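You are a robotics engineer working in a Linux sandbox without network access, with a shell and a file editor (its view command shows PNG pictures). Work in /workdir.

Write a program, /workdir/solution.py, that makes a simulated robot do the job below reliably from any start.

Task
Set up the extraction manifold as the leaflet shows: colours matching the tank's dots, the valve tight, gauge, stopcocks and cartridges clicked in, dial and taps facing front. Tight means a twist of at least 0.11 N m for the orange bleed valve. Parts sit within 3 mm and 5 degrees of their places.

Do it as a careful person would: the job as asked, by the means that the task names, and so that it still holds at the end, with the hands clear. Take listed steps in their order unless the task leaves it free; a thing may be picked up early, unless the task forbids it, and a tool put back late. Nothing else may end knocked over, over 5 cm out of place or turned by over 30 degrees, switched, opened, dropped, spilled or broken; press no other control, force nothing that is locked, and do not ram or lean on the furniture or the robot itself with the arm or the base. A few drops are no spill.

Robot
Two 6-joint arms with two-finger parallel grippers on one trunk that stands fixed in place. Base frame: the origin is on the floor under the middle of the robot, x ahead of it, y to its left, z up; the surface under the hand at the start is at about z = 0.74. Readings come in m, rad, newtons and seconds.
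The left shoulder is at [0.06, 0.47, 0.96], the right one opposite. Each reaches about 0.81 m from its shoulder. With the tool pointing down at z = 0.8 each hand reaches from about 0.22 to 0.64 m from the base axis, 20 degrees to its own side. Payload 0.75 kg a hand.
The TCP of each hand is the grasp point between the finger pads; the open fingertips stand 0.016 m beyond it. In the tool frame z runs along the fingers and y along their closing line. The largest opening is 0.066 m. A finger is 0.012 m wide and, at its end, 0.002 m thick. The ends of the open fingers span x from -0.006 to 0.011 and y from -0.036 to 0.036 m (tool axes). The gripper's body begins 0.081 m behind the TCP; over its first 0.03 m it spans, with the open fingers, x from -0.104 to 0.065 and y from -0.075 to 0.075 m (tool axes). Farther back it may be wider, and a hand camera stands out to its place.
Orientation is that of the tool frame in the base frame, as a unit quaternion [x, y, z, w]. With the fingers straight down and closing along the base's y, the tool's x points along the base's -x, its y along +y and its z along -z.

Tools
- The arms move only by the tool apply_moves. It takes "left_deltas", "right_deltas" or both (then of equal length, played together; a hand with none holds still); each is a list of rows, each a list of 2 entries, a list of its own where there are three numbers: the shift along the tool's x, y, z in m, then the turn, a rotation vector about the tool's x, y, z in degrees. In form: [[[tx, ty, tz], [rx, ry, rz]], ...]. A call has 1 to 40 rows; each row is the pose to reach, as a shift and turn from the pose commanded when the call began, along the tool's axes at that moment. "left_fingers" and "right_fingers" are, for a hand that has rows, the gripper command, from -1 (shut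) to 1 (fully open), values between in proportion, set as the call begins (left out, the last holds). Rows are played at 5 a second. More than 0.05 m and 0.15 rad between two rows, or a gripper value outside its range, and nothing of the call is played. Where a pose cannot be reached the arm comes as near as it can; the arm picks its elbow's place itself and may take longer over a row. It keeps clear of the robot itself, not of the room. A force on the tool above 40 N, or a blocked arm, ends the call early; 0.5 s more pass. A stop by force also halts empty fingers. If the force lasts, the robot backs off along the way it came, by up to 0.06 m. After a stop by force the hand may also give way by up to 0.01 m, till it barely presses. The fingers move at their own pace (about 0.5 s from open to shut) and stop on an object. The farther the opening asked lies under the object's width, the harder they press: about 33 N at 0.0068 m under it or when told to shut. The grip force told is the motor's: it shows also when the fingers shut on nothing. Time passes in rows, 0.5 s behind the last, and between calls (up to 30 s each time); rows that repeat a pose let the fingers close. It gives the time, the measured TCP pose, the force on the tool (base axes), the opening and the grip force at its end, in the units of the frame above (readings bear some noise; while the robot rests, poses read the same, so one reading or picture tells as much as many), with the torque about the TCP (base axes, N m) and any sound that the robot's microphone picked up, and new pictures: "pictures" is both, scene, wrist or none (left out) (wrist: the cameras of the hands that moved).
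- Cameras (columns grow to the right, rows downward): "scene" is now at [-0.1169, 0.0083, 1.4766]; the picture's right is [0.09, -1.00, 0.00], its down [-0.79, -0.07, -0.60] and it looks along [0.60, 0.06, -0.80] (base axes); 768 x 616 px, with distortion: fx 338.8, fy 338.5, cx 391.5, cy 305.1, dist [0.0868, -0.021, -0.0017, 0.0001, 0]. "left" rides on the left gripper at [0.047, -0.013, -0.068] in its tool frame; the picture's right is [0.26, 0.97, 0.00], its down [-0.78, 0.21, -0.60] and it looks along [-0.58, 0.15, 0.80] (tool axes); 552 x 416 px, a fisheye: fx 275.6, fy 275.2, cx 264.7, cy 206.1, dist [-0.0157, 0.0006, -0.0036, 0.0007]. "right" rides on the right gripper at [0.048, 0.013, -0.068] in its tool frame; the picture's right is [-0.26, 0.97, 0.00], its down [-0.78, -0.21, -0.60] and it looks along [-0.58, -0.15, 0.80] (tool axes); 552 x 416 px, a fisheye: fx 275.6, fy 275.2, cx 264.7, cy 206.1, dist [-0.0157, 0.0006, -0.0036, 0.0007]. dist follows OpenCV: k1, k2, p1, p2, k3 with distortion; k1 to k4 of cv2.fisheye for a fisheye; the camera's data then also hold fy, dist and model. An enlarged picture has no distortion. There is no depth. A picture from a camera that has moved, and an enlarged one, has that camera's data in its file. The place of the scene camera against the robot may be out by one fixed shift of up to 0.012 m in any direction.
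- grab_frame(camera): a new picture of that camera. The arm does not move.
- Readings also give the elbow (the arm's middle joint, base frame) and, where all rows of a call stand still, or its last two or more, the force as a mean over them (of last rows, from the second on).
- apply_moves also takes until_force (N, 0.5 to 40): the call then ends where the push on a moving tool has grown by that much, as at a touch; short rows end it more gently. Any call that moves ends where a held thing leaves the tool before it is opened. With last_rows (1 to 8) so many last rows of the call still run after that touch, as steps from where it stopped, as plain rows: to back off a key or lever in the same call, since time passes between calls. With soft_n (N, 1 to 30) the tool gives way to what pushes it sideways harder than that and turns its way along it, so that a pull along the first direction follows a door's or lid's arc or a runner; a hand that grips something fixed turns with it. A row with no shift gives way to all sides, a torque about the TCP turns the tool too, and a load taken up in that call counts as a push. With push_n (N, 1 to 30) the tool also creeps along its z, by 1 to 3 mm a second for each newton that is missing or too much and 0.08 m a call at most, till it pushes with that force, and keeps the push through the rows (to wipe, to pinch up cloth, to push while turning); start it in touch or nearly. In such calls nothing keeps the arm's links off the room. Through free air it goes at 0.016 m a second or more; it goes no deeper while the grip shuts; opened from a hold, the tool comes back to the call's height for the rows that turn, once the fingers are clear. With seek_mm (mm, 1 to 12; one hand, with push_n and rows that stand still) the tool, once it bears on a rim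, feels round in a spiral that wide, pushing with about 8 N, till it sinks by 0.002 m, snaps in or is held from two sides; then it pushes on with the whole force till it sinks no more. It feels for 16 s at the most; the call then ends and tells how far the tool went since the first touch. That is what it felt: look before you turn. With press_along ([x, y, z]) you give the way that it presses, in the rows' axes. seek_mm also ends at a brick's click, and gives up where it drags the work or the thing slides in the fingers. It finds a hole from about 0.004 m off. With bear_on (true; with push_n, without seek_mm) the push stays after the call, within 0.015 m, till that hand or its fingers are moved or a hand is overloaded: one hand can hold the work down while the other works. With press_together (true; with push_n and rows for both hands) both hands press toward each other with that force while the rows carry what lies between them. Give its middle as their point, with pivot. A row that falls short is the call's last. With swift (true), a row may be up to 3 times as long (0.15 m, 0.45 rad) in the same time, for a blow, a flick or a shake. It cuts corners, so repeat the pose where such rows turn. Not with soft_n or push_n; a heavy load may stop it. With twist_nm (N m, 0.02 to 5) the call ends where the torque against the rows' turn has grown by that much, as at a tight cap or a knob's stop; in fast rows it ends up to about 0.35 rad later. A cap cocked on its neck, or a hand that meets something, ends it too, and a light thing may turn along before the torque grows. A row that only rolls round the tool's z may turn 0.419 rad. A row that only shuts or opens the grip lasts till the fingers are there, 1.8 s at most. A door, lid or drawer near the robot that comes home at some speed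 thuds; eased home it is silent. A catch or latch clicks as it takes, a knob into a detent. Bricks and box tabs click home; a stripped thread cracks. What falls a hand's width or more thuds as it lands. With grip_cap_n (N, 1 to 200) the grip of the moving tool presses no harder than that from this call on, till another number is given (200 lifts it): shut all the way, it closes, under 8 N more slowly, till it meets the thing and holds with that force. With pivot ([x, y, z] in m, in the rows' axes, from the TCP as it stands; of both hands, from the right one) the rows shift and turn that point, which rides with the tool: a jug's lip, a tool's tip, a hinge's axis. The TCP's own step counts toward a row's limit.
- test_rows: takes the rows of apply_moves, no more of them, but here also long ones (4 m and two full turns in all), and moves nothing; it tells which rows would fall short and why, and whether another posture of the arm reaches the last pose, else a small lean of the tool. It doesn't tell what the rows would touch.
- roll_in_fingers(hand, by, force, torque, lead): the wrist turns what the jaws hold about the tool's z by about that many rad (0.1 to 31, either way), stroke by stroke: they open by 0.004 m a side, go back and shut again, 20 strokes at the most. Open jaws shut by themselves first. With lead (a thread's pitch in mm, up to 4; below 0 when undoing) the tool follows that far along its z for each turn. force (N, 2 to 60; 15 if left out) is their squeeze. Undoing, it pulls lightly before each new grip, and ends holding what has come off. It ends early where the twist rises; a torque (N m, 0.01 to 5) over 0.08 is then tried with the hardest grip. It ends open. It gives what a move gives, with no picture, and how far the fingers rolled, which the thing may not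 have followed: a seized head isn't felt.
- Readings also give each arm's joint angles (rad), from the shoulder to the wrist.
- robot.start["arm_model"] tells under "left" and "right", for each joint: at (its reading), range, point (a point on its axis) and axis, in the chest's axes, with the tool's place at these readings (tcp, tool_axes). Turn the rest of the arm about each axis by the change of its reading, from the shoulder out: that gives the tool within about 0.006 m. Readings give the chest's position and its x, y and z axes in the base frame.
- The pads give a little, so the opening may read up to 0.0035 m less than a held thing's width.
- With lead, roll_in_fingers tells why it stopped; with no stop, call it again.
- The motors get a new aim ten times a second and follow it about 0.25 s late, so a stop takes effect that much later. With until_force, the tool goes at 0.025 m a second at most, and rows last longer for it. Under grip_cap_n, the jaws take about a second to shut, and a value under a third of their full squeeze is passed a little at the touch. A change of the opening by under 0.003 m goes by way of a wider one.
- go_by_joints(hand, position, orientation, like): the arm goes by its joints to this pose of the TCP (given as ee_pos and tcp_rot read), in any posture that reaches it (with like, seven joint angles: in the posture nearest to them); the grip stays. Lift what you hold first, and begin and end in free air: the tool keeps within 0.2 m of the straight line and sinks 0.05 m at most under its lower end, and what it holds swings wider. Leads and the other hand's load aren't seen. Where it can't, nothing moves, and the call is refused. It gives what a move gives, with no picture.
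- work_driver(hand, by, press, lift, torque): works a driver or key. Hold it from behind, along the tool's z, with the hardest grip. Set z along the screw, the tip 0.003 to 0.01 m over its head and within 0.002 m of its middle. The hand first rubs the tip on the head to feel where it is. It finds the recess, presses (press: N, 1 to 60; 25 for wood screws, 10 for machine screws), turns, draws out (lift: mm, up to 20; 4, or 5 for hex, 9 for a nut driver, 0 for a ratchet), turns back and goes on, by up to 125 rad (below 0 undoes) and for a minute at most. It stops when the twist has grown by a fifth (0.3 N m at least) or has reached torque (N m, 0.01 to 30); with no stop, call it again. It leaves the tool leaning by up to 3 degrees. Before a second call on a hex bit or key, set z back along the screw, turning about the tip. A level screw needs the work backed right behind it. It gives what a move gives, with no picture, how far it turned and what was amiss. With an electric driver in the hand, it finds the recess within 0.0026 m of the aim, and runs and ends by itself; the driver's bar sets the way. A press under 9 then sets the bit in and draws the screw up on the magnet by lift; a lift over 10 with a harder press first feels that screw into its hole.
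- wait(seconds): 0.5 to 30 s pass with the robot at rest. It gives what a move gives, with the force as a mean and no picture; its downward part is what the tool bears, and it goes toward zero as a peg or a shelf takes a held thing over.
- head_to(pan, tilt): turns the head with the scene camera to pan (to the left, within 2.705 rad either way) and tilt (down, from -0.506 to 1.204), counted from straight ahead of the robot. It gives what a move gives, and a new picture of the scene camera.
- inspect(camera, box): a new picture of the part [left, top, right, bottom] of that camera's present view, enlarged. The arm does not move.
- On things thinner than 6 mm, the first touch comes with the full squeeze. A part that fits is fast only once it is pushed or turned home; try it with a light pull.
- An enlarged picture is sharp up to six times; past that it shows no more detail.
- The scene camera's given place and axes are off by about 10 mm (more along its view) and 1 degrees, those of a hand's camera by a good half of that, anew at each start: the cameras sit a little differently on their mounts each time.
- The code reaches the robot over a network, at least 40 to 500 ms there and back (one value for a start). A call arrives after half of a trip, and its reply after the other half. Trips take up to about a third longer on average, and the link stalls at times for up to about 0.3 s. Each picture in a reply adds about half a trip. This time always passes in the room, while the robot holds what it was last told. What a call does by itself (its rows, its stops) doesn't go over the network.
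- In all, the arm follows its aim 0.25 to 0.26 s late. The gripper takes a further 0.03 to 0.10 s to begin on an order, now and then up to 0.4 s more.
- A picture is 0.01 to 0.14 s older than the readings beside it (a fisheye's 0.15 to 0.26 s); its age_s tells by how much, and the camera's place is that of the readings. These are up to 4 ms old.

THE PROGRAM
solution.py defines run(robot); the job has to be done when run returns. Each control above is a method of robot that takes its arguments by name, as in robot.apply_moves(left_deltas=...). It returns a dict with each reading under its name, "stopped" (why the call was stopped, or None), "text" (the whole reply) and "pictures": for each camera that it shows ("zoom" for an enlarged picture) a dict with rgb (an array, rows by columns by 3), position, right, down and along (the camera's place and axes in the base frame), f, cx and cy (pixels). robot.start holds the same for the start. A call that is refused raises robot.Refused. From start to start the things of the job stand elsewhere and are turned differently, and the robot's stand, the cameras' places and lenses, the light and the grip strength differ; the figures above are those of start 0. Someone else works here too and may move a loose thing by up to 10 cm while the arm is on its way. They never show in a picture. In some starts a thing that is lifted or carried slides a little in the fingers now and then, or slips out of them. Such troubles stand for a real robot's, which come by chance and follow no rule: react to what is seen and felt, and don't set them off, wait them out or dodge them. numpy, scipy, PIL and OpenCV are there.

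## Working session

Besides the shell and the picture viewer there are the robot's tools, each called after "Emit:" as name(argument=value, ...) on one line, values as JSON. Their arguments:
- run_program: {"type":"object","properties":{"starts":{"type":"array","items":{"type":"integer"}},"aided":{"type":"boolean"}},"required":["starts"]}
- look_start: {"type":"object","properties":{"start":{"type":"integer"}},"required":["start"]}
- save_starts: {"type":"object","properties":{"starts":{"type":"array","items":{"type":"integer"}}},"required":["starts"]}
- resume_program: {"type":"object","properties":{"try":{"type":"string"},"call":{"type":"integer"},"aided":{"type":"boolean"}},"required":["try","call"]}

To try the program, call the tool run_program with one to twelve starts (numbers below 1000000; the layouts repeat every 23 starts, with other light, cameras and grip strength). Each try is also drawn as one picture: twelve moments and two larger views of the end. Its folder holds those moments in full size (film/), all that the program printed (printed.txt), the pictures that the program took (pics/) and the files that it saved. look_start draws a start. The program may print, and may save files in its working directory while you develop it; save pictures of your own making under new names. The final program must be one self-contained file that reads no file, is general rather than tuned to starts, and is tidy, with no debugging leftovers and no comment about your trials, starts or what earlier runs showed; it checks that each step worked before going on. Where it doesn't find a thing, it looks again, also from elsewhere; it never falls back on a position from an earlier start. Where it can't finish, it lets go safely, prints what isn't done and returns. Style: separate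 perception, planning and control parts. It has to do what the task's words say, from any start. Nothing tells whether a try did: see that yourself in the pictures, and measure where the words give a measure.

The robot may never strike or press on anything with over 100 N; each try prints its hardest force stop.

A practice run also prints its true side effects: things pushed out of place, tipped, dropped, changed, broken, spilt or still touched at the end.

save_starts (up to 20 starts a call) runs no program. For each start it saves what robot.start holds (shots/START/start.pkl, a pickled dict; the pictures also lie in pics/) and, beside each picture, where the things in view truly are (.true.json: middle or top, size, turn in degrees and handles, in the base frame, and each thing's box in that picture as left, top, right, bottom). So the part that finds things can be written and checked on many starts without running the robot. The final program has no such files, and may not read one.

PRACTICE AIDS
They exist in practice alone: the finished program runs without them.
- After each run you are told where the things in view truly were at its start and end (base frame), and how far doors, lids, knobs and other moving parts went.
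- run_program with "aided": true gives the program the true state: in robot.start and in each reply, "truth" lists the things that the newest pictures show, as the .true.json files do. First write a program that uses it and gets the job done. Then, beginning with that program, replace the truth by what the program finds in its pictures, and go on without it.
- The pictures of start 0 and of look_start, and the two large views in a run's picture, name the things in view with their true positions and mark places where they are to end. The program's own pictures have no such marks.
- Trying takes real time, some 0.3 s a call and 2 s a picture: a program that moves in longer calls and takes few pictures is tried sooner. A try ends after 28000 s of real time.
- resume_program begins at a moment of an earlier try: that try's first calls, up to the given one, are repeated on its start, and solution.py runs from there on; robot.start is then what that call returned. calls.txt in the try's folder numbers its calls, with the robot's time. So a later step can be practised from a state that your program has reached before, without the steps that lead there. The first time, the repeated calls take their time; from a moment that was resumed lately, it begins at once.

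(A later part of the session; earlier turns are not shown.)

```bash
cd /workdir; wc -l dev/src/*; cat dev/src/i_job.py
```

```text
      0 dev/src/__pycache__
    181 dev/src/a_geom.py
    149 dev/src/b_solid.py
    231 dev/src/c_things.py
    424 dev/src/d_fit.py
    100 dev/src/d_search.py
     72 dev/src/e1_arm.py
     39 dev/src/e2_eyes.py
    225 dev/src/f_world.py
    198 dev/src/f_zfind.py
    345 dev/src/g_plan.py
    186 dev/src/h_hand.py
    494 dev/src/i_job.py
   2644 total


class Mover:
    """Takes the hands from place to place. While one works, the other waits at its side."""

    def __init__(self, link, planner):
        self.planner, self.world, self.parked = planner, planner.world, set()
        self.hands = {side: Hand(link, arm) for side, arm in self.world.arms.items()}

    def go(self, side, T, **options):
        """Take a hand to a pose. False where there is no free way."""
        hand = self.hands[side]
        path = self.planner.way(side, hand.angles_for(T))
        if path:
            self.parked.discard(side)
            hand.follow(path, **options)
        return bool(path)

    def park(self, *sides):
        for side in sides:
            places = (pose([0.27, 0.42 * SIDES[side], z], leaning(0, 0.15)) for z in (1.03, 1.1))
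            if side not in self.parked and not any(self.go(side, T) for T in places):
                raise Mishap('no free way to the side was found')
            self.parked.add(side)

    def travel(self, side, T, **options):
        """Take a hand to a pose, if need be by way of its side, once the other is out of the way."""
        self.park(*(other for other in SIDES if other != side))
        if not self.go(side, T, **options):
            self.park(side)
            if not self.go(side, T, **options):
                raise Mishap('no free way was found')

    def peer(self, side, point, distance, heading, lean):
        """Bring a hand's camera to look at a point, leaning more if need be. False where it cannot."""
        arm = self.world.arms[side]
        for more in (0, 0.15, 0.3, 0.45):
            R = leaning(heading, lean + more)
            T = pose(point - R @ (arm.camera.local[:3, 3] + unit([-0.12, 0, 1]) * distance), R)
            goal = arm.angles_for(T)
            if arm.chain.room(goal) > 0.08 and self.planner.gap(side, T) > 15 * MM and self.planner.way(side, goal):
                self.travel(side, T)
                return True
        return False

    def get_clear(self, side):
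        """From wherever a mishap left it, take a hand up and away."""
        hand, load = self.hands[side], self.world.load(side)
        if load and hand.arm.width < 1.5 * MM:
            self.world.lose(load)
        if self.world.load(side):
            hand.shift(EZ * float(np.clip(self.world.tank.world[2, 3] + 0.15 - load.points()[:, 2].min(), 0, load.kind.rise)))
        else:
            hand.grip(min(hand.arm.width + 8 * MM, WIDEST), grip_cap_n=200)
            hand.shift(-hand.arm.tool.world[:3, 2] * 35 * MM)
        hand.shift(EZ * 30 * MM)


class Scout:
    """Gets to know the room and the robot's own errors, and seeks what is lost."""

    def __init__(self, link, mover):
        self.link, self.mover, self.world, self.finder = link, mover, mover.world, Finder(mover.world)

    def prepare(self):
        world, eyes = self.world, self.world.eyes
        self.mover.park(*SIDES)
        picture = self.link.call('head_to', pan=0.0, tilt=0.88)['pictures']['scene']
        world.put(world.camera, camera_pose(picture), spread((9, 9, 18), 0.7))
        eyes.balances['scene'] = eyes.zoom('scene', Finder.FIELD).balance([world.table])
        self.finder.chart_table()
        self.finder.survey()
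        for side, hand in self.mover.hands.items():
            eyes.balances[side] = eyes.zoom(side, Finder.FIELD * [1, 0.25, 1] + EY * 0.3 * SIDES[side]).balance(world.scenery())
            for opening in (16 * MM, WIDEST):
                hand.grip(opening)
                world.study_fingers(side)
        if not world.tank.found:
            self.search(world.tank)
        for side in SIDES:
            self.calibrate(side)
        self.mover.park(*SIDES)
        self.finder.chart_table()
        world.back.state, world.back.parent = world.back.world, None

    def calibrate(self, side):
        """Look at known things from several postures, so that the arm's offsets come out."""
        world, s = self.world, SIDES[side]
        near = [thing for thing in ([world.mat, *world.of_kind('rack'), *world.of_kind('lid')] if s > 0 else [world.tray]) if thing.found]
        near = min(near, key=lambda thing: norm(thing.middle() - world.arms[side].chain.shoulder), default=world.tank)
        for target, offset, distance, heading, lean in ((world.tank, (0, s * 0.05, 0.09), 0.25, -0.6, 0.6),
                                                        (world.tank, (0, s * 0.1, 0.09), 0.22, -1.3, 0.5),
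                                                        (near, (0, 0, 0.06), 0.25, 0.2, 0.3)):
            if self.mover.peer(side, target.world[:3, 3] + offset, distance, s * heading, lean):
                upright = [part for part in world.parts.values() if part.found and part is not target and part.world[2, 2] > 0.9]
                cases = [{}, {world.arms[side].joints: np.eye(6) * (1.5 * DEG) ** 2}]
                world.study([target], [side], cases=cases, besides=upright * (target is near), least=0.45)

    def search(self, thing):
        """Look for a lost thing with the hands' cameras: where it was last, then all over the table."""
        world = self.world
        spots = [np.array([x, y, TABLE_TOP + 0.03]) for x in (0.36, 0.5, 0.64) for y in (-0.42, -0.21, 0, 0.21, 0.42)]
        for spot in sorted(spots, key=lambda spot: norm(spot - thing.world[:3, 3])):
            side = 'left' if spot[1] > 0 else 'right'
            outward = spot - world.arms[side].chain.shoulder
            if self.mover.peer(side, spot, 0.32, math.atan2(outward[1], outward[0]), 0.1):
                self.finder.find_lost(side, spot + 0.13 * np.array([[-1, -1, 0], [-1, 1, 0], [1, -1, 0], [1, 1, 0]]))
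            if thing.found:
                return
        raise Mishap('it is not found')


class Fitter:
    """What the hands do with a part. Each step raises a Mishap where it does not work."""

    HOVER, WATCH, ASKEW = 3.5 * MM, 14 * MM, 3 * DEG
    KNOB_OPENING, KNOB_GRIP, PITCH, THREAD, TIGHT = 34 * MM, 18, 1 * MM, 4 * MM, 0.11

    def __init__(self, mover, finder):
        self.mover, self.world, self.planner, self.hands, self.finder = mover, mover.world, mover.planner, mover.hands, finder
        self.attempt = None

    def approach(self, part, leg):
        """Bring the hand over a part and look at it. False where it lies otherwise than was planned for."""
        world, hand, planned = self.world, self.hands[leg.side], part.world @ leg.grasp
        self.attempt = leg.side, planned
        watch = shifted(planned, leg.taking.back + EZ * 20 * MM)
        if hand.chain.room(hand.arm.angles_for(watch)) < 0.02:
            watch = shifted(planned, leg.taking.back)
        self.mover.travel(leg.side, watch, **hand.fingers(leg.taking.opening))
        near = [thing for thing in (world.tank, world.tray) if thing.found and Obstacles([thing]).gaps(part.points()).min() < 15 * MM]
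        cases = [{part: part.slid(0.3, 1)}, {part: part.slid(0.3 if part.parent else 5, 10)}]
        trusted, least = part.sure or part.world[2, 2] > 0.9, 0.45 if part.sure or part.bulky else 0.55
        seen = trusted and world.study([part], [leg.side], cases=cases, besides=near + world.riders(part), least=least)
        if not (seen or world.stuck(part)):
            view = not part.bulky and world.eyes.zoom(leg.side, part.points(), 30 * MM)
            if not (view and self.finder.pin(part, view, apply(part.world, part.shape.heart(part.paint)))):
                world.lose(part)
                raise Mishap('it is not seen where it was')
        first, part.sure = not part.sure, True
        step, cost = step_between(planned, part.world @ leg.grasp), leg.taking.cost
        leg.taking = self.planner.leaving(leg.side, part, part.world @ leg.grasp, part.world, leg.width)
        as_planned = norm(step[:3]) < 6 * MM and norm(step[3:]) < 0.12 and leg.taking and leg.taking.cost < cost + 1
        return as_planned and not (first and self.in_seat(part))

    def grasp(self, part, leg):
        hand = self.hands[leg.side]
        if abs(hand.arm.width - leg.taking.opening) > 2 * MM:
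            hand.grip(leg.taking.opening)
        hand.arrive(part.world @ leg.grasp, leg.taking.back)
        hand.grip(0, grip_cap_n=200)
        if abs(hand.arm.width + PAD_GIVE - leg.width) > 2.5 * MM:
            part.sure = False
            raise Mishap('the fingers did not shut on it')
        self.world.belief.attach(part, hand.arm.tool)

    def take(self, part, leg):
        """Grasp a part and lift it. False where it then sits otherwise in the fingers than was planned for."""
        self.grasp(part, leg)
        if part.fast:
            raise Mishap('it has clicked in where it stood')
        lift = part.kind.rise if self.world.misfit(part)[0] < 20 * MM else 0
        self.hands[leg.side].shift(EZ * max(lift, Planner.LIFT))
        self.look_in_hand(part, [leg.side], (1, 4, 9))
        slip = step_between(leg.grasp, inv(part.local))
        return norm(slip[:3]) < 4 * MM and norm(slip[3:]) < 7 * DEG

    def look_in_hand(self, part, cameras, slips, carrier=None, mouth=None):
        """See how the part sits in the fingers, after one of these slips, and where its carrier is if one is given."""
        targets = [part, carrier] if carrier else [part]
        cases = [{part: part.slipped(slip)} for slip in slips]
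        if carrier:
            cases = [{**case, carrier: carrier.slid(0.3, 0.1)} for case in cases]
            cases.append({part: part.slipped(1), carrier: carrier.slid(6, 2)})
        aim = part.points() if mouth is None else np.vstack([part.points(), mouth])
        part.sure = self.world.study(targets, cameras, aim, cases, least=0.4 if mouth is None else 0.33)
        if not part.sure:
            raise Mishap('it is not seen in the fingers, or its seat is not')

    def bring(self, part, leg):
        """Carry the part until it hovers exactly over its spot. Gives the tool's pose for each height over that."""
        hand, carrier, drop = self.hands[leg.side], leg.spot.carrier, leg.spot.drop
        spot = Frame(inv(carrier.world) @ leg.spot.place, carrier) if carrier else Frame(leg.spot.place)
        depth, rise = (part.kind.depth, part.kind.rise) if carrier else (0, 30 * MM)

        def tool_at(height):
            return shifted(spot.world, EZ * height) @ inv(part.local)

        def look():
            mouth = apply(spot.world, [[0, 0, depth], [0, 0, depth - 8 * MM]])
            self.look_in_hand(part, [leg.side, 'scene'] if carrier else [leg.side], (0.2, 1.5, 4, 9), carrier, mouth)
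            if norm(step_between(hand.arm.tool.world, tool_at(0))[3:]) > 20 * DEG:
                raise Mishap('it has turned in the fingers')

        self.attempt = leg.side, tool_at(0)
        self.mover.travel(leg.side, tool_at(rise))
        if rise > depth + self.WATCH + 20 * MM:
            hand.follow(hand.line(tool_at(depth + self.WATCH + 10 * MM)))
        hand.arrive(tool_at(depth + self.WATCH), EZ * 10 * MM)
        look()
        leaving = self.planner.leaving(leg.side, part, tool_at(drop), shifted(spot.world, EZ * drop), leg.width)
        if not leaving or leaving.cost > 6:
            raise Mishap('there is no room for the hand as it holds the part')
        for attempt in range(5):
            hand.arrive(tool_at(depth + self.HOVER), EZ * 10 * MM)
            if attempt == 0 and carrier:
                look()
            if not carrier or norm((inv(spot.world) @ part.world)[:2, 3]) < 0.5 * MM:
                break
        return tool_at

    @staticmethod
    def lower(hand, tool_at, drop=0.0):
        """Let the part down until it bears lightly, or has only its drop to go. Gives how far short of that it stays."""
        def height():
            return hand.arm.tool.world[2, 3] - tool_at(drop)[2, 3]

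        aim, step = height(), 8 * MM
        while aim > (0 if drop else -5 * MM) and height() - aim < (3.5 if aim >= 0 else 1.5) * MM:
            aim, step = max(aim - step, 0) if aim > 0 else aim - 1.7 * MM, 14 * MM
            hand.stroke(hand.angles_for(tool_at(drop + aim)), free=False)
        return height()

    @staticmethod
    def click(hand, part, tool_at, aims):
        """Push a part until it snaps in: by small strokes to these heights (mm), which are gentlest, and then by feel."""
        for aim in () if part.fast else aims:
            hand.stroke(hand.angles_for(tool_at(aim * MM)), free=False)
            if part.fast or hand.arm.tool.world[2, 3] - tool_at(0)[2, 3] > 5.5 * MM:
                break
        for force in (9, 14):
            if not part.fast:
                hand.press(force, seek_mm=2.5)
        if not part.fast:
            raise Mishap('it did not click')

    def enter(self, hand, part, tool_at):
        """Put a stem into a port that does not click. If it bears on the rim, feel for the hole."""
        inside = part.kind.depth - 3.5 * MM
        if self.lower(hand, tool_at) > inside:
            hand.arrive(tool_at(part.kind.depth + self.HOVER), EZ * 10 * MM)
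            hand.press(8, seek_mm=2.5)
        if hand.arm.tool.world[2, 3] - tool_at(0)[2, 3] > inside:
            raise Mishap('it did not go down')

    def place(self, part, leg):
        hand, spot = self.hands[leg.side], leg.spot
        tool_at = self.bring(part, leg)
        if spot.final and part.kind.clicks:
            self.click(hand, part, tool_at, (2.5, 0, -1.5, -3, -5) if part.kind.name == 'cartridge' else ())
        elif spot.carrier and part.kind.name in ('valve', 'stopcock'):
            self.enter(hand, part, tool_at)
        elif self.lower(hand, tool_at, spot.drop) > (min(4 * MM, 0.4 * (part.kind.depth - spot.drop)) if spot.carrier else 10 * MM):
            raise Mishap('it did not go down')
        self.let_go(part, spot.carrier, max(hand.arm.tool.world[2, 3] - tool_at(0)[2, 3], 0) if spot.drop else 0)

    def let_go(self, part, carrier, fall=0.0):
        """Open the fingers, draw back, and see how the part stands after it has slid down so far."""
        world, side = self.world, self.world.holder(part)
        hand, width = self.hands[side], world.arms[side].width + PAD_GIVE
        world.belief.attach(part, None)
        access = self.planner.leaving(side, part, hand.arm.tool.world, part.world, width)
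        access = access or Access(width + 6 * MM, -hand.arm.tool.world[:3, 2] * Planner.BACK, 0)
        hand.grip(access.opening)
        part.state = shifted(part.state, -EZ * fall)
        hand.shift(access.back)
        cases = [{part: part.moved(part.world, shift, turn)} for shift, turn in ((1, (2, 2, 5)), (4, (8, 8, 15)))]
        if carrier:
            cases = [{**case, carrier: carrier.slid(0.7, 0.3)} for case in cases]
        besides = world.riders(part) + ([carrier] if carrier else [])
        if not (world.study([part], [side, 'scene'], cases=cases, besides=besides) or world.stuck(part)):
            world.lose(part)
            raise Mishap('it did not stay where it was put')

    def in_seat(self, part):
        """Whether the part is in its seat, though it may be turned there, or not be home."""
        aside, above, tilt, _ = self.world.misfit(part)
        if self.world.stuck(part):
            return aside < 10 * MM
        return aside < 2.2 * MM and abs(above) < (7 if part.name == 'valve' else 3) * MM and tilt < 4.5 * DEG

    def press_home(self, part, leg):
        """Turn a part that stands in its seat as the leg says, and click it in."""
        hand = self.hands[leg.side]
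        self.grasp(part, leg)
        turn = step_between(part.world, leg.spot.place)[5]
        turns = np.linspace(0, turn, math.ceil(abs(turn) / (8 * DEG)) + 1)
        tools = np.array([part.world @ pose(rotation=rot_z(some)) @ inv(part.local) for some in turns])
        if abs(turn) > self.ASKEW:
            hand.follow(hand.angles_for(tools[1:]))
            hand.stroke(hand.angles_for(tools[-1]), free=False)
        faced = hand.arm.tool.world
        self.click(hand, part, lambda height: shifted(faced, EZ * height), (-1.5, -3))
        self.let_go(part, leg.spot.carrier)

    def tighten(self, valve):
        """Turn the valve down stroke by stroke. The grip is light, so that it slips soon after the valve is tight.

        Two idle strokes tell how much of the twist is the arm's own friction. The others drag the tank a little, so there
        is a look after every few, and the next ones draw it back.
        """
        world, idle, twists, self.attempt = self.world, [], [], None
        side, arc = self.planner.swing(valve, self.KNOB_OPENING)
        if side is None or len(arc) < 6:
            raise Mishap('there is no room to turn it')
        hand, sink = self.hands[side], (len(arc) - 2) * 5 / 360 * self.PITCH

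        def look():
            sunk = valve.moved(valve.world, (0.3, 0.3, 2), 1)
            cases = [{world.tank: world.tank.slid(shift, shift / 3), valve: sunk} for shift in (1, 6)]
            if not world.study([valve, world.tank], [side, 'scene'], valve.points(), cases):
                world.lose(valve)
                raise Mishap('it is not seen in its port')
            return world.misfit(valve)[1]

        def sweep(origin, pull):
            tools = origin @ arc[1::2]
            tools[:, :3, 3] += np.linspace(0, pull, len(tools))
            reply = hand.follow(hand.angles_for(tools), rest=3)
            along = hand.arm.tool.world[:3, 2]
            return reply[f'{side}_wrist_torque'] @ along / along[2]

        def turn(origin, pull):
            hand.grip(0, grip_cap_n=self.KNOB_GRIP)
            if abs(hand.arm.width + PAD_GIVE - valve.kind.widths[0]) > 3 * MM:
                raise Mishap('the fingers did not shut on it')
            twists.append(sweep(origin, pull) - np.mean(idle))
            hand.grip(self.KNOB_OPENING, grip_cap_n=200)

        def done():
            beyond, last = (len(twists) * sink - thread) / self.PITCH, np.array(twists[-3:]) - self.TIGHT
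            return beyond > 2.5 or (beyond > 0.15 and len(last) == 3 and last.min() > 0 and last.mean() > 0.04)

        world.belief.attach(valve, world.tank)
        self.mover.travel(side, shifted(pose(valve.world[:3, 3]) @ arc[0], EZ * 30 * MM), **hand.fingers(self.KNOB_OPENING))
        left = look()
        thread = self.THREAD if left > 1.2 * MM else self.PITCH / 2
        home = Frame(inv(world.camera.world) @ world.seat(valve), world.camera)
        while not done():
            pull = np.clip((home.world - world.seat(valve))[:3, 3] * [1, 1, 0] / 4, -1.5 * MM, 1.5 * MM)
            for k in range(4):
                origin = pose(world.seat(valve)[:3, 3] + EZ * (max(thread - len(twists) * sink, 0) - MM))
                if k == 0:
                    hand.arrive(origin @ arc[0], EZ * 30 * MM)
                else:
                    hand.follow(hand.angles_for(origin @ arc[-3:1:-2]))
                    hand.stroke(hand.angles_for(origin @ arc[0]))
                if len(idle) < 2:
                    idle.append(sweep(origin, pull))
                else:
                    turn(origin, pull)
                if done():
                    break
            hand.shift(EZ * 30 * MM)
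            left = look()
        valve.fast = left < 1.5 * MM and max(np.median(twists[-3:]), np.median(twists[-7:])) > self.TIGHT
        if not valve.fast:
            raise Mishap('it did not get tight')

    def put_away(self, part):
        """Set a held part down gently on the free table, and leave it there."""
        side, T = self.world.holder(part), self.planner.aside(part)
        if T is None:
            raise Mishap('no place to set it down was found')
        self.mover.travel(side, shifted(T, EZ * 35 * MM))
        self.lower(self.hands[side], lambda height: shifted(T, EZ * height))
        self.world.lose(part)
        self.mover.get_clear(side)
        self.mover.park(side)


# ======================================================================================
# The job
# ======================================================================================


class Job:
    """Fits the parts in the leaflet's order. Each step is chosen by the part's state, so that a mishap is made good."""

    ORDER = ('valve', 'gauge', 'rack', 'tube', 'lid', 'stopcock', 'cartridge')
    MISHAPS, STEPS = 6, 30

    def __init__(self, robot):
        link = Link(robot)
        self.world = World(link)
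        self.planner = Planner(self.world)
        self.mover = Mover(link, self.planner)
        self.scout = Scout(link, self.mover)
        self.fitter = Fitter(self.mover, self.scout.finder)

    def step(self, part):
        world, fitter = self.world, self.fitter
        if not part.found:
            return self.scout.search(part)
        held = world.holder(part)
        there = not held and part.sure and fitter.in_seat(part)
        if there and part.name == 'valve' and not part.fast:
            return fitter.tighten(part)
        home = there and (part.fast or not part.kind.clicks)
        if home and abs(world.misfit(part)[3]) < fitter.ASKEW:
            return world.accept(part)
        settled = not held and part.kind.clicks and fitter.in_seat(part)
        leg = self.planner.twist(part) if settled else self.planner.leg(part)
        if leg is None:
            raise Mishap('no way to grasp and place it was found')
        if held:
            fitter.place(part, leg)
        elif fitter.approach(part, leg):
            if settled:
                fitter.press_home(part, leg)
            elif fitter.take(part, leg):
                fitter.place(part, leg)
        return None

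    def recover(self, part, mishaps):
        """After a mishap. A part that is still held is lifted for one more try; else the hands clear the view for a review."""
        world = self.world
        if self.fitter.attempt:
            part.shunned.append(self.fitter.attempt)
        self.fitter.attempt = None
        was_near = world.misfit(part)[0] < 20 * MM
        if world.holder(part) and world.stuck(part):
            self.fitter.let_go(part, world.carrier(part)[0])
        busy = [side for side in SIDES if side not in self.mover.parked]
        for side in busy:
            self.mover.get_clear(side)
        if world.holder(part) and mishaps == 1:
            return
        self.mover.park(*busy)
        if world.holder(part) and mishaps > 2 and (not part.sure or self.planner.leg(part) is None):
            self.fitter.put_away(part)
        if was_near and not part.found:
            self.scout.finder.try_seat(part)
        self.scout.finder.review()

    def install(self, part):
        self.world.in_work, mishaps, upset = part, 0, False
        for _ in range(self.STEPS):
            try:
                if upset:
                    self.recover(part, mishaps)
                    upset = False
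                if mishaps < self.MISHAPS:
                    self.step(part)
            except Mishap as mishap:
                print(f'{part.name}: {mishap}')
                mishaps, upset = mishaps + 1, True
            if part.seated or mishaps >= self.MISHAPS + 3 * upset:
                break
        if not part.seated:
            part.failures += 1
            self.withdraw()

    def withdraw(self):
        """Put down what is held, and take the hands to their sides."""
        for side, _ in itertools.product(SIDES, range(5)):
            try:
                if self.world.load(side):
                    self.fitter.put_away(self.world.load(side))
                self.mover.park(side)
            except Mishap as mishap:
                print(f'{side} hand: {mishap}')

    def complete(self, parts):
        for part in parts:
            if not part.seated and part.failures < 2:
                self.install(part)

    def work(self):
        self.scout.prepare()
        earlier = []
        for name in self.ORDER:
            parts = self.planner.order(self.world.of_kind(name))
            for part in parts + parts:
                self.complete([part, *earlier])
            earlier += parts
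            if not all(part.seated for part in earlier):
                return
        self.mover.park(*SIDES)
        self.scout.finder.check_lid()
        self.complete(earlier)

    def run(self):
        try:
            self.work()
        except (Mishap, np.linalg.LinAlgError) as mishap:
            print(f'Stopped: {mishap}')
        self.withdraw()
        undone = [part.name for part in self.world.parts.values() if not part.seated]
        print('Not done: ' + ', '.join(undone) if undone else 'The manifold is set up.')


def run(robot):
    Job(robot).run()wc: dev/src/__pycache__: Is a directory
```

```bash
cd /workdir; cat dev/src/f_world.py dev/src/f_zfind.py
```

```text
class Thing(Frame):
    """A thing in the room. It is sought by its main paint, in each of its attitudes."""

    def __init__(self, name, shape, paint=None, attitudes=()):
        super().__init__(shape=shape)
        self.name, self.paint, self.attitudes, self.found = name, paint, attitudes, paint is None
        self.bulky = shape.reach > 0.1

    def points(self):
        return apply(self.world, self.shape.hull)

    def middle(self):
        return apply(self.world, self.shape.middle)

    def moved(self, place, shift, turn):
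        """The covariance of the thing's pose if it moved by about so many mm and degrees in the axes of a place."""
        A = carry(place, self.world)
        return A @ spread(shift, turn) @ A.T

    def slid(self, shift, turn):
        """The same, if it slid on what it stands on."""
        return self.moved(pose(self.middle()), (shift, shift, 0.1 + 0.02 * shift), (0.05, 0.05, turn))


class Part(Thing):
    """A thing that has a seat. It is fast once it has clicked or is tight, and sure once its attitude is beyond doubt."""

    def __init__(self, kind, colour=None):
        name = f'{COLOURS[colour]} {kind.name}' if colour else kind.name
        attitudes = [rot_z(yaw) @ rest for rest in kind.rests
                     for yaw in (Kind.HEADINGS[:1] if kind.round and abs(rest[2, 2]) > 0.9 else Kind.HEADINGS) * DEG]
        super().__init__(name, kind.shape(colour), colour or kind.paint, attitudes)
        self.kind, self.colour = kind, colour
        self.seated = self.fast = self.sure = False
        self.shunned, self.failures = [], 0

    def slipped(self, amount):
        """The covariance of the held part's pose if it slipped between the fingertips by about so many mm."""
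        pinch = self.parent.world @ pose(FINGERTIP - EZ * Kind.DEPTH)
        rolled = self.moved(self.world, 0, (0, 0, 0 if self.kind.round or self.bulky else 4 * amount))
        return self.moved(pinch, amount * np.array([1, 0.4, 1]), amount * np.array([1.5, 3, 1.5])) + rolled


class World:
    """All that is believed of the room, and the looks that improve it."""

    def __init__(self, link):
        start = link.robot.start
        self.belief = Belief()
        self.arms = {side: Arm(side, start, self.belief) for side in SIDES}
        link.listener = self.read
        self.camera = Frame()
        self.eyes = Eyes(link, {'scene': self.camera, **{side: arm.camera for side, arm in self.arms.items()}})
        self.table = Thing('table', slab_shape((-550, 550), (-900, 900), (-40, 0), TABLE))
        self.table.state = pose((0.55, 0, TABLE_TOP))
        self.stand = Thing('stand', slab_shape((-300, 185), (-700, 700), (700, 840), ROBOT))
        self.back = Thing('leaflet and tub', slab_shape((205, 400), (-480, 330), (0, 300), GLASS), GLASS)
        facing = [rot_z(yaw * DEG) for yaw in range(-40, 41, 10)]
        self.tank = Thing('tank', tank_shape(), WHITE, facing)
        self.tray = Thing('tray', tray_shape(), GREY, facing)
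        self.mat = Thing('mat', mat_shape(), GREY, facing)
        self.back.parent = self.tank
        self.parts, self.in_work = {}, None
        for kind in make_kinds().values():
            for colour in COLOURS if kind.name in ('tube', 'stopcock', 'cartridge') else [None]:
                self.parts[kind.name, colour] = Part(kind, colour)

    def things(self, besides=None):
        fixed = [self.table, self.stand, self.back, self.tank, self.tray, self.mat]
        return [thing for thing in fixed + list(self.parts.values()) if thing.found and thing is not besides]

    def scenery(self):
        return self.things() + [piece for arm in self.arms.values() for piece in arm.body]

    def of_kind(self, name):
        return [part for part in self.parts.values() if part.kind.name == name]

    def load(self, side):
        return next((part for part in self.parts.values() if part.parent is self.arms[side].tool), None)

    def holder(self, part):
        return next((side for side, arm in self.arms.items() if part.parent is arm.tool), None)

    def riders(self, thing):
        return [part for part in self.parts.values() if part is not thing and part.rides_on(thing)]

    def stuck(self, part):
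        """Whether a part must stay in its seat: it is fast there, or a cartridge is fast on it."""
        return part.fast or (part.kind.clicks and bool(self.riders(part)))

    def in_holder(self, place):
        return self.tray.found and np.linalg.norm(apply(self.tray.world, self.tray.shape.base) - place[:3, 3], axis=1).min() < 4 * MM

    def inland(self, points):
        """How far points are from the edge of the table; below zero beyond it."""
        return (self.table.shape.high - np.abs(apply(inv(self.table.world), points)))[..., :2].min(-1)

    def put(self, thing, place, cov):
        """Forget what was known of the thing's pose, and believe this."""
        thing.state, thing.parent, thing.found = place.copy(), None, True
        self.belief.doubt(thing, cov, keep=0)

    def lose(self, part):
        self.put(part, part.world, spread(100, 60))
        part.found = part.seated = part.sure = False

    def read(self, reply):
        for side, arm in self.arms.items():
            if f'{side}_ee_pos' in reply:
                arm.read(reply)
        for sound in reply['text'].partition('heard: ')[2].partition('\n')[0].split(', '):
            self.hear(sound)

    def hear(self, sound):
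        """A snap is the part in work clicking in. A pop is a part coming loose: the stopcock under it, itself, or the nearest."""
        part = self.in_work
        if sound == 'snap' and part:
            part.fast = True
        fast = [other for other in self.parts.values() if other.fast and other.kind.clicks]
        if sound == 'pop' and part and fast:
            under = self.carrier(part)[0]
            loose = under if under in fast else min(fast, key=lambda other: norm(other.world[:3, 3] - part.world[:3, 3]))
            self.belief.doubt(loose, spread(0.5, (1, 1, 6)))
            loose.fast = loose.seated = False

    def carrier(self, part):
        """What a part sits on in the end, and its pose there."""
        y, rack = SEATS.get(part.colour, 0), self.parts['rack', None]
        carrier, y, z = {
            'valve': (self.tank, PORT_Y, PORT_TOP - 11),
            'gauge': (self.tank, -PORT_Y, PORT_TOP - 11),
            'rack': (self.tank, 0, TANK_FLOOR),
            'tube': (rack, y * np.sign(rack.world[1, 1]), RACK_FLOOR),
            'lid': (self.tank, 0, RIM - LID_SKIRT),
            'stopcock': (self.parts['lid', None], y, LID_PORT - 5.8),
            'cartridge': (self.parts.get(('stopcock', part.colour)), 0, STOPCOCK_TOP - 7)}[part.kind.name]
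        return carrier, pose((0, y * MM, z * MM))

    def seat(self, part):
        carrier, local = self.carrier(part)
        return carrier.world @ local

    def misfit(self, part):
        """How far a part is off its seat: sideways, upward, in tilt and in turn."""
        D = inv(self.seat(part)) @ part.world
        turn = 0.0 if part.kind.round else min(wrap(math.atan2(D[1, 0], D[0, 0]) - part.kind.yaws), key=abs)
        return norm(apply(D, EZ * part.kind.depth / 2)[:2]), D[2, 3], angle_between(D[:3, 2], EZ), turn

    def as_seated(self, part, turn=0.0):
        """The part's pose in its seat if it faces as it does now, or is turned by so much."""
        D = inv(self.seat(part)) @ part.world
        return self.seat(part) @ pose(rotation=rot_z(math.atan2(D[1, 0], D[0, 0]) + turn))

    def accept(self, part):
        """The part is seated: it is where its seat lets it be, and rides on its carrier from now on."""
        carrier, wanted = self.carrier(part)[0], self.as_seated(part)
        play = {'rack': (3, 0.1), 'tube': (1, 1.5), 'lid': (0.8, 0.1)}.get(part.kind.name, (0.3, 0.7))
        self.belief.doubt(part, np.diag(step_between(part.world, wanted) / 2) ** 2)
        self.belief.observe(part, carrier, part.world, wanted, spread((play[0], play[0], 0.4), (play[1], play[1], 30)))
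        self.belief.attach(part, carrier)
        part.seated = True

    def study(self, targets, cameras, aim=None, cases=({},), besides=(), least=0.4):
        """Look at the targets, and at some things besides, and correct what is believed. False where they are not seen.

        Each case tells, as a covariance for each, how things may have moved unseen. The first cases are the likelier.
        """
        belief, sightings = self.belief, []
        aim = np.vstack([thing.points() for thing in targets]) if aim is None else aim
        for name in cameras:
            unsure = belief.between(targets[0], self.eyes.cameras[name], pose(aim.mean(0)))
            first, last = (math.sqrt((unsure + case.get(targets[0], 0)).diagonal()[:3].max()) for case in (cases[0], cases[-1]))
            view = self.eyes.zoom(name, aim, max(8 * MM + 2 * first, last))
            if view:
                sightings.append((view, [*targets, *besides, *(self.arms[name].fingers if name in self.arms else [])]))
        known, best = belief.cov, (least, None, None)
        for k, case in enumerate(cases):
            belief.cov = known.copy()
            for thing, cov in case.items():
                belief.doubt(thing, cov)
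            fit = Fit(belief, sightings, self.scenery()).hunt().run()
            first, *rest = (fit.support(thing) for thing in targets)
            worth = min([first[0]] + [1.5 * share for share, count in rest if count >= 12])
            worth -= 0.05 * k + 0.1 * max(fit.surprise() - 6, 0)
            fit.undo()
            if worth > best[0]:
                best = worth, fit, belief.cov
            if best[0] > 0.7:
                break
        belief.cov = best[2] if best[1] else known
        if best[1] is None:
            return False
        best[1].keep()
        if isinstance(targets[0], Part) and len(targets[0].kind.mistakes):
            self.turn_to_match(targets[0], best[1])
        return True

    def turn_to_match(self, part, fit):
        """An outline says little about the way a dial or a tap faces. Turn the part if its paints and edges show another."""
        turns, gains = np.r_[np.array([-15, 0, 15]) * DEG, part.kind.mistakes], 0
        for view, _ in fit.sightings:
            size = part.shape.reach * view.f / norm(part.middle() - view.camera.world[:3, 3])
            chart = Chart(view, [thing for thing in self.scenery() if thing is not part], max(size / 25, 1.5))
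            rates = [chart.rate(part, part.world @ pose(rotation=rot_z(turn)))[0] for turn in turns]
            gains = gains + np.array(rates) / chart.span(part.shape.reach, part.middle()) ** 2
        if gains.max() < gains[:3].max() + 0.12:
            return
        state, known = part.state, self.belief.cov.copy()
        self.belief.doubt(part, spread(3, (4, 4, 10)), keep=0)
        part.nudge(np.r_[0, 0, 0, EZ * turns[gains.argmax()]])
        turned = Fit(self.belief, fit.sightings, self.scenery()).hunt().run()
        if turned.support(part)[0] > fit.support(part)[0] - 0.02:
            turned.keep()
        else:
            turned.undo()
            part.state, self.belief.cov = state, known

    def study_fingers(self, side):
        """Learn how the hand's camera sits from where it sees the fingers."""
        arm = self.arms[side]
        aim = np.vstack([apply(finger.world, finger.shape.corners[0]) for finger in arm.fingers])
        fit = Fit(self.belief, [(self.eyes.zoom(side, aim, 12 * MM), arm.fingers)], arm.fingers).hunt(3000).run((20, 14, 9, 5, 4))
        fit.keep() if min(fit.support(finger)[0] for finger in arm.fingers) > 0.6 else fit.undo()


class Finder:
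    """Looks for things whose places are not known."""

    FIELD = np.array([(x, y, TABLE_TOP + z) for x in (0.22, 0.78) for y in (-0.75, 0.75) for z in (0, 0.1)])

    def __init__(self, world):
        self.world = world

    def allowed(self, points):
        """Where a thing may be: over the table, and short of the leaflet and the tub."""
        inside = (self.world.inland(points) > 10 * MM) & (points[..., 0] < 0.85)
        if self.world.tank.found:
            own = apply(inv(self.world.tank.world), points)[..., :2]
            inside &= ~((own > self.world.back.shape.low[:2]) & (own[..., 1:] < self.world.back.shape.high[1])).all(-1)
        return inside

    def floor(self, thing, points):
        """The height of what the thing would rest on at each point."""
        world, heights = self.world, np.full(len(points), TABLE_TOP)
        if thing in (world.tank, world.tray, world.mat):
            return heights + (BOARD + thing.shape.low[2]) * (thing is not world.tank)
        for other in world.things(thing):
            if other in (world.tray, world.mat) or (other.bulky and other.attitudes and not thing.bulky):
                heights = np.maximum(heights, other.world[2, 3] + other.shape.deck(apply(inv(other.world), points)))
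        return heights

    def settle(self, thing, place, eye):
        """The place, moved along the line of sight until the thing rests."""
        middle, lowest = apply(place, thing.shape.middle), apply(place, thing.shape.hull)[:, 2].min()
        levels = TABLE_TOP + np.arange(0.14, -0.001, -0.002)
        shifts = np.outer((levels - lowest) / (middle - eye)[2], middle - eye)
        feet = apply(place, thing.shape.hull[:8]) if thing.bulky else middle[None]
        floors = self.floor(thing, (shifts[:, None] + feet).reshape(-1, 3)).reshape(len(levels), -1).mean(1)
        level = floors[np.argmax(np.abs(floors - levels) < 1.01 * MM)] if not thing.bulky else floors[-3]
        return shifted(place, (middle - eye) * (level - lowest) / (middle - eye)[2])

    def merit(self, gain, share, place):
        """The worth of a guess by what it explains. A part likelier stands than lies, and likeliest in a holder."""
        odds = 1.0 if place[2, 2] < 0.9 else 1.4 if self.world.in_holder(place) else 1.1
        return gain * abs(share) * odds

    def guesses(self, chart, thing, pixel, slide, every):
        """The thing's likeliest places round a pixel, the best first, each after how much it explains."""
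        heart, eye, found = thing.shape.heart(thing.paint), chart.view.camera.world[:3, 3], []
        for R in thing.attitudes[::every]:
            height = TABLE_TOP + BOARD + R[2] @ heart - (thing.shape.hull @ R[2]).min()
            place = pose(chart.view.at_height(pixel, height) - R @ heart, R)
            found.append(chart.rate(thing, place, slide * thing.shape.reach))
        places = [place for _, _, place in sorted(found, key=lambda guess: -self.merit(*guess))]
        rests = [round(place[2, 2], 1) for place in places]
        places = [place for k, place in enumerate(places) if k < 12 // every or rests[k] not in rests[:k]]
        step = 1.9 / chart.span(1, places[0][:3, 3])
        found = [chart.rate(thing, self.settle(thing, place, eye), step) for place in places]
        return sorted(found, key=lambda guess: -self.merit(*guess))

    def suppose(self, thing, place, camera):
        """Believe that the thing rests about here, as the camera saw it."""
        world = self.world
        world.put(thing, place, spread(1000, 60))
        middle = thing.middle()
        ray = pose(middle, frame_along(middle - camera.world[:3, 3]))
        across = 5 if thing.bulky else 1.5
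        world.belief.observe(thing, camera, ray, ray, spread((across, across, 1000), 60))
        if not isinstance(thing, Part):
            doubt = spread((1000, 1000, 0.3), (0.1, 0.1, 4))
        elif thing.bulky:
            doubt = spread((1000, 1000, 4), (4, 4, 5))
        elif abs(place[2, 2]) > 0.9:
            doubt = spread((1000, 1000, 1), (1.5, 1.5, 10))
        else:
            doubt = spread((1000, 1000, 2), (12, 5, 8))
        level = pose(middle, frame_along(EZ, place[:3, 2]))
        world.belief.observe(thing, None, level, level, doubt)

    def fit(self, thing, view, place):
        self.suppose(thing, place, view.camera)
        return Fit(self.world.belief, [(view, [thing])], self.world.scenery()).hunt(500).run()

    def trial(self, thing, view, point, last=None):
        """Fit the likeliest places round a point of a near view. Gives the best after its worth, if it is good enough.

        An attitude like that of the last place is favoured.
        """
        before, others = thing.world, [other for other in self.world.scenery() if other is not thing]
        grain = thing.shape.reach / (40 if thing.bulky else 25) * view.f / norm(point - view.camera.world[:3, 3])
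        chart, tried, best = Chart(view, others, max(grain, 2)), [], (0, None)
        area = chart.span(MM, point) ** 2
        for gain, share, place in self.guesses(chart, thing, view.project(point), 0.2 if thing.bulky else 0.6, 1):
            if len(tried) == 4 or 3 * self.merit(gain / area, share, place) < best[0] or share < 0.03:
                break
            if all(norm(step_between(place, other) / [0.02, 0.02, 0.02, 0.45, 0.45, 0.45]) > 1 for other in tried):
                tried.append(place)
                fit = self.fit(thing, view, place)
                seen, (support, count) = inv(view.camera.world) @ thing.world, fit.support(thing)
                fit.undo()
                gain, share, _ = chart.rate(thing, view.camera.world @ seen)
                alike = last is not None and norm(step_between(last, place)[3:]) < 40 * DEG
                worth = self.merit(gain / area, share, place) * (0.5 + support) * (1.2 if alike else 1)
                if share > 0.1 and support > 0.45 and count >= 12 and share + support > 0.8 and worth > best[0]:
                    best = worth, place
        thing.state, thing.found = before, False
        return best

    def pin(self, thing, view, point):
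        """Believe the best place round a point of a near view, if it is good enough."""
        _, place = self.trial(thing, view, point, thing.world if thing.found else None)
        if place is not None:
            self.fit(thing, view, place).keep()
        return thing.found

    def leads(self, thing, camera, wide):
        """Near views of the places where a wide view suggests the thing, each with the point of its main paint."""
        chart = Chart(wide, self.world.scenery(), 3 if thing.bulky else 1.5)
        every = max(1, len(thing.attitudes) // 24)
        found = [self.guesses(chart, thing, pixel, 0.8, every)[0] for pixel in chart.spots(thing, self.allowed)]
        tried = []
        for _, share, place in sorted(found, key=lambda guess: -guess[0] * guess[1] ** 2):
            heart = apply(place, thing.shape.heart(thing.paint))
            new = all(norm(heart - other) > 0.5 * thing.shape.reach for other in tried)
            if new and len(tried) < 4 and share > 0.05 and self.allowed(heart):
                tried.append(heart)
                view = self.world.eyes.zoom(camera, apply(place, thing.shape.hull), 30 * MM)
                if view:
                    yield view, heart

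    def find(self, things, camera, wide):
        """Look for things that may be taken for one another. All are tried at all leads, and the best matches come first."""
        offers = [(self.trial(thing, view, heart)[0], thing, view, heart)
                  for thing in things for view, heart in self.leads(thing, camera, wide)]
        for worth, thing, view, heart in sorted(offers, key=lambda offer: -offer[0]):
            if worth > 0 and not thing.found:
                self.pin(thing, view, heart)

    def chart_table(self):
        world = self.world
        world.table.state, (x, y) = Chart(world.eyes.zoom('scene', self.FIELD), [], 3).table()
        world.table.shape = slab_shape((-x, x), (-y, y), (-40, 0), TABLE)

    def find_lost(self, camera, area):
        """Look over an area for all that is not found, the larger before the smaller."""
        world = self.world
        groups = [[world.tank], world.of_kind('lid'), world.of_kind('rack'), [world.tray], [world.mat]]
        groups += [[part for part in world.parts.values() if part.paint == paint] for paint in (ORANGE, *COLOURS, GLOSSY)]
        groups = [[thing for thing in group if not thing.found] for group in groups]
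        wide = any(groups) and world.eyes.zoom(camera, area)
        for group in groups if wide else []:
            self.find(group, camera, wide)

    def survey(self):
        """Find things from the scene camera: the tank first, then what is round it."""
        world = self.world
        if not world.tank.found:
            self.find([world.tank], 'scene', world.eyes.zoom('scene', self.FIELD))
            world.back.found = world.tank.found
        if world.tank.found:
            self.find_lost('scene', world.tank.world[:3, 3] + [[-0.22, -0.56, 0], [-0.22, 0.56, 0], [0.25, 0, 0.08]])
        self.find_lost('scene', self.FIELD)

    def review(self):
        """Check from the scene camera that the loose things are where they are believed to be; if not, seek them.

        The parts of its colour are sought anew with a lost one, for they may have been taken for it.
        """
        world = self.world
        for thing in (world.tank, world.tray, world.mat):
            cases = [{thing: thing.slid(shift, shift / 3)} for shift in (0.5, 8, 45)]
            thing.found = thing.found and world.study([thing], ['scene'], cases=cases, besides=world.riders(thing), least=0.35)
        self.check_lid()
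        loose = [part for part in world.parts.values() if part.parent is None and not part.fast]
        for part in loose:
            if part.found and not world.study([part], ['scene'], cases=[{part: part.slid(0.3, 1)}], least=0.35):
                world.lose(part)
        missed = [part.colour for part in loose if part.colour and not part.found]
        for part in loose:
            if part.colour in missed and not part.sure:
                world.lose(part)
        self.survey()

    def check_lid(self):
        """See whether the lid, once seated, is still in the tank."""
        world, lid = self.world, self.world.parts['lid', None]
        cases = [{world.tank: world.tank.slid(3, 1), lid: lid.moved(lid.world, (shift, shift, 2), 1)} for shift in (3, 15)]
        if lid.seated and world.study([lid, world.tank], ['scene'], cases=cases, besides=world.riders(lid)):
            if world.misfit(lid)[0] < 6 * MM:
                world.accept(lid)
            else:
                lid.seated = False

    def try_seat(self, part):
        """Whether a lost part is seen in its seat."""
        world = self.world
        world.put(part, world.seat(part), spread(1000, 60))
        world.belief.observe(part, world.carrier(part)[0], part.world, part.world, spread((1, 1, 3), (2, 2, 15)))
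        if not world.study([part], ['scene'], least=0.55):
            world.lose(part)
        return part.found
```

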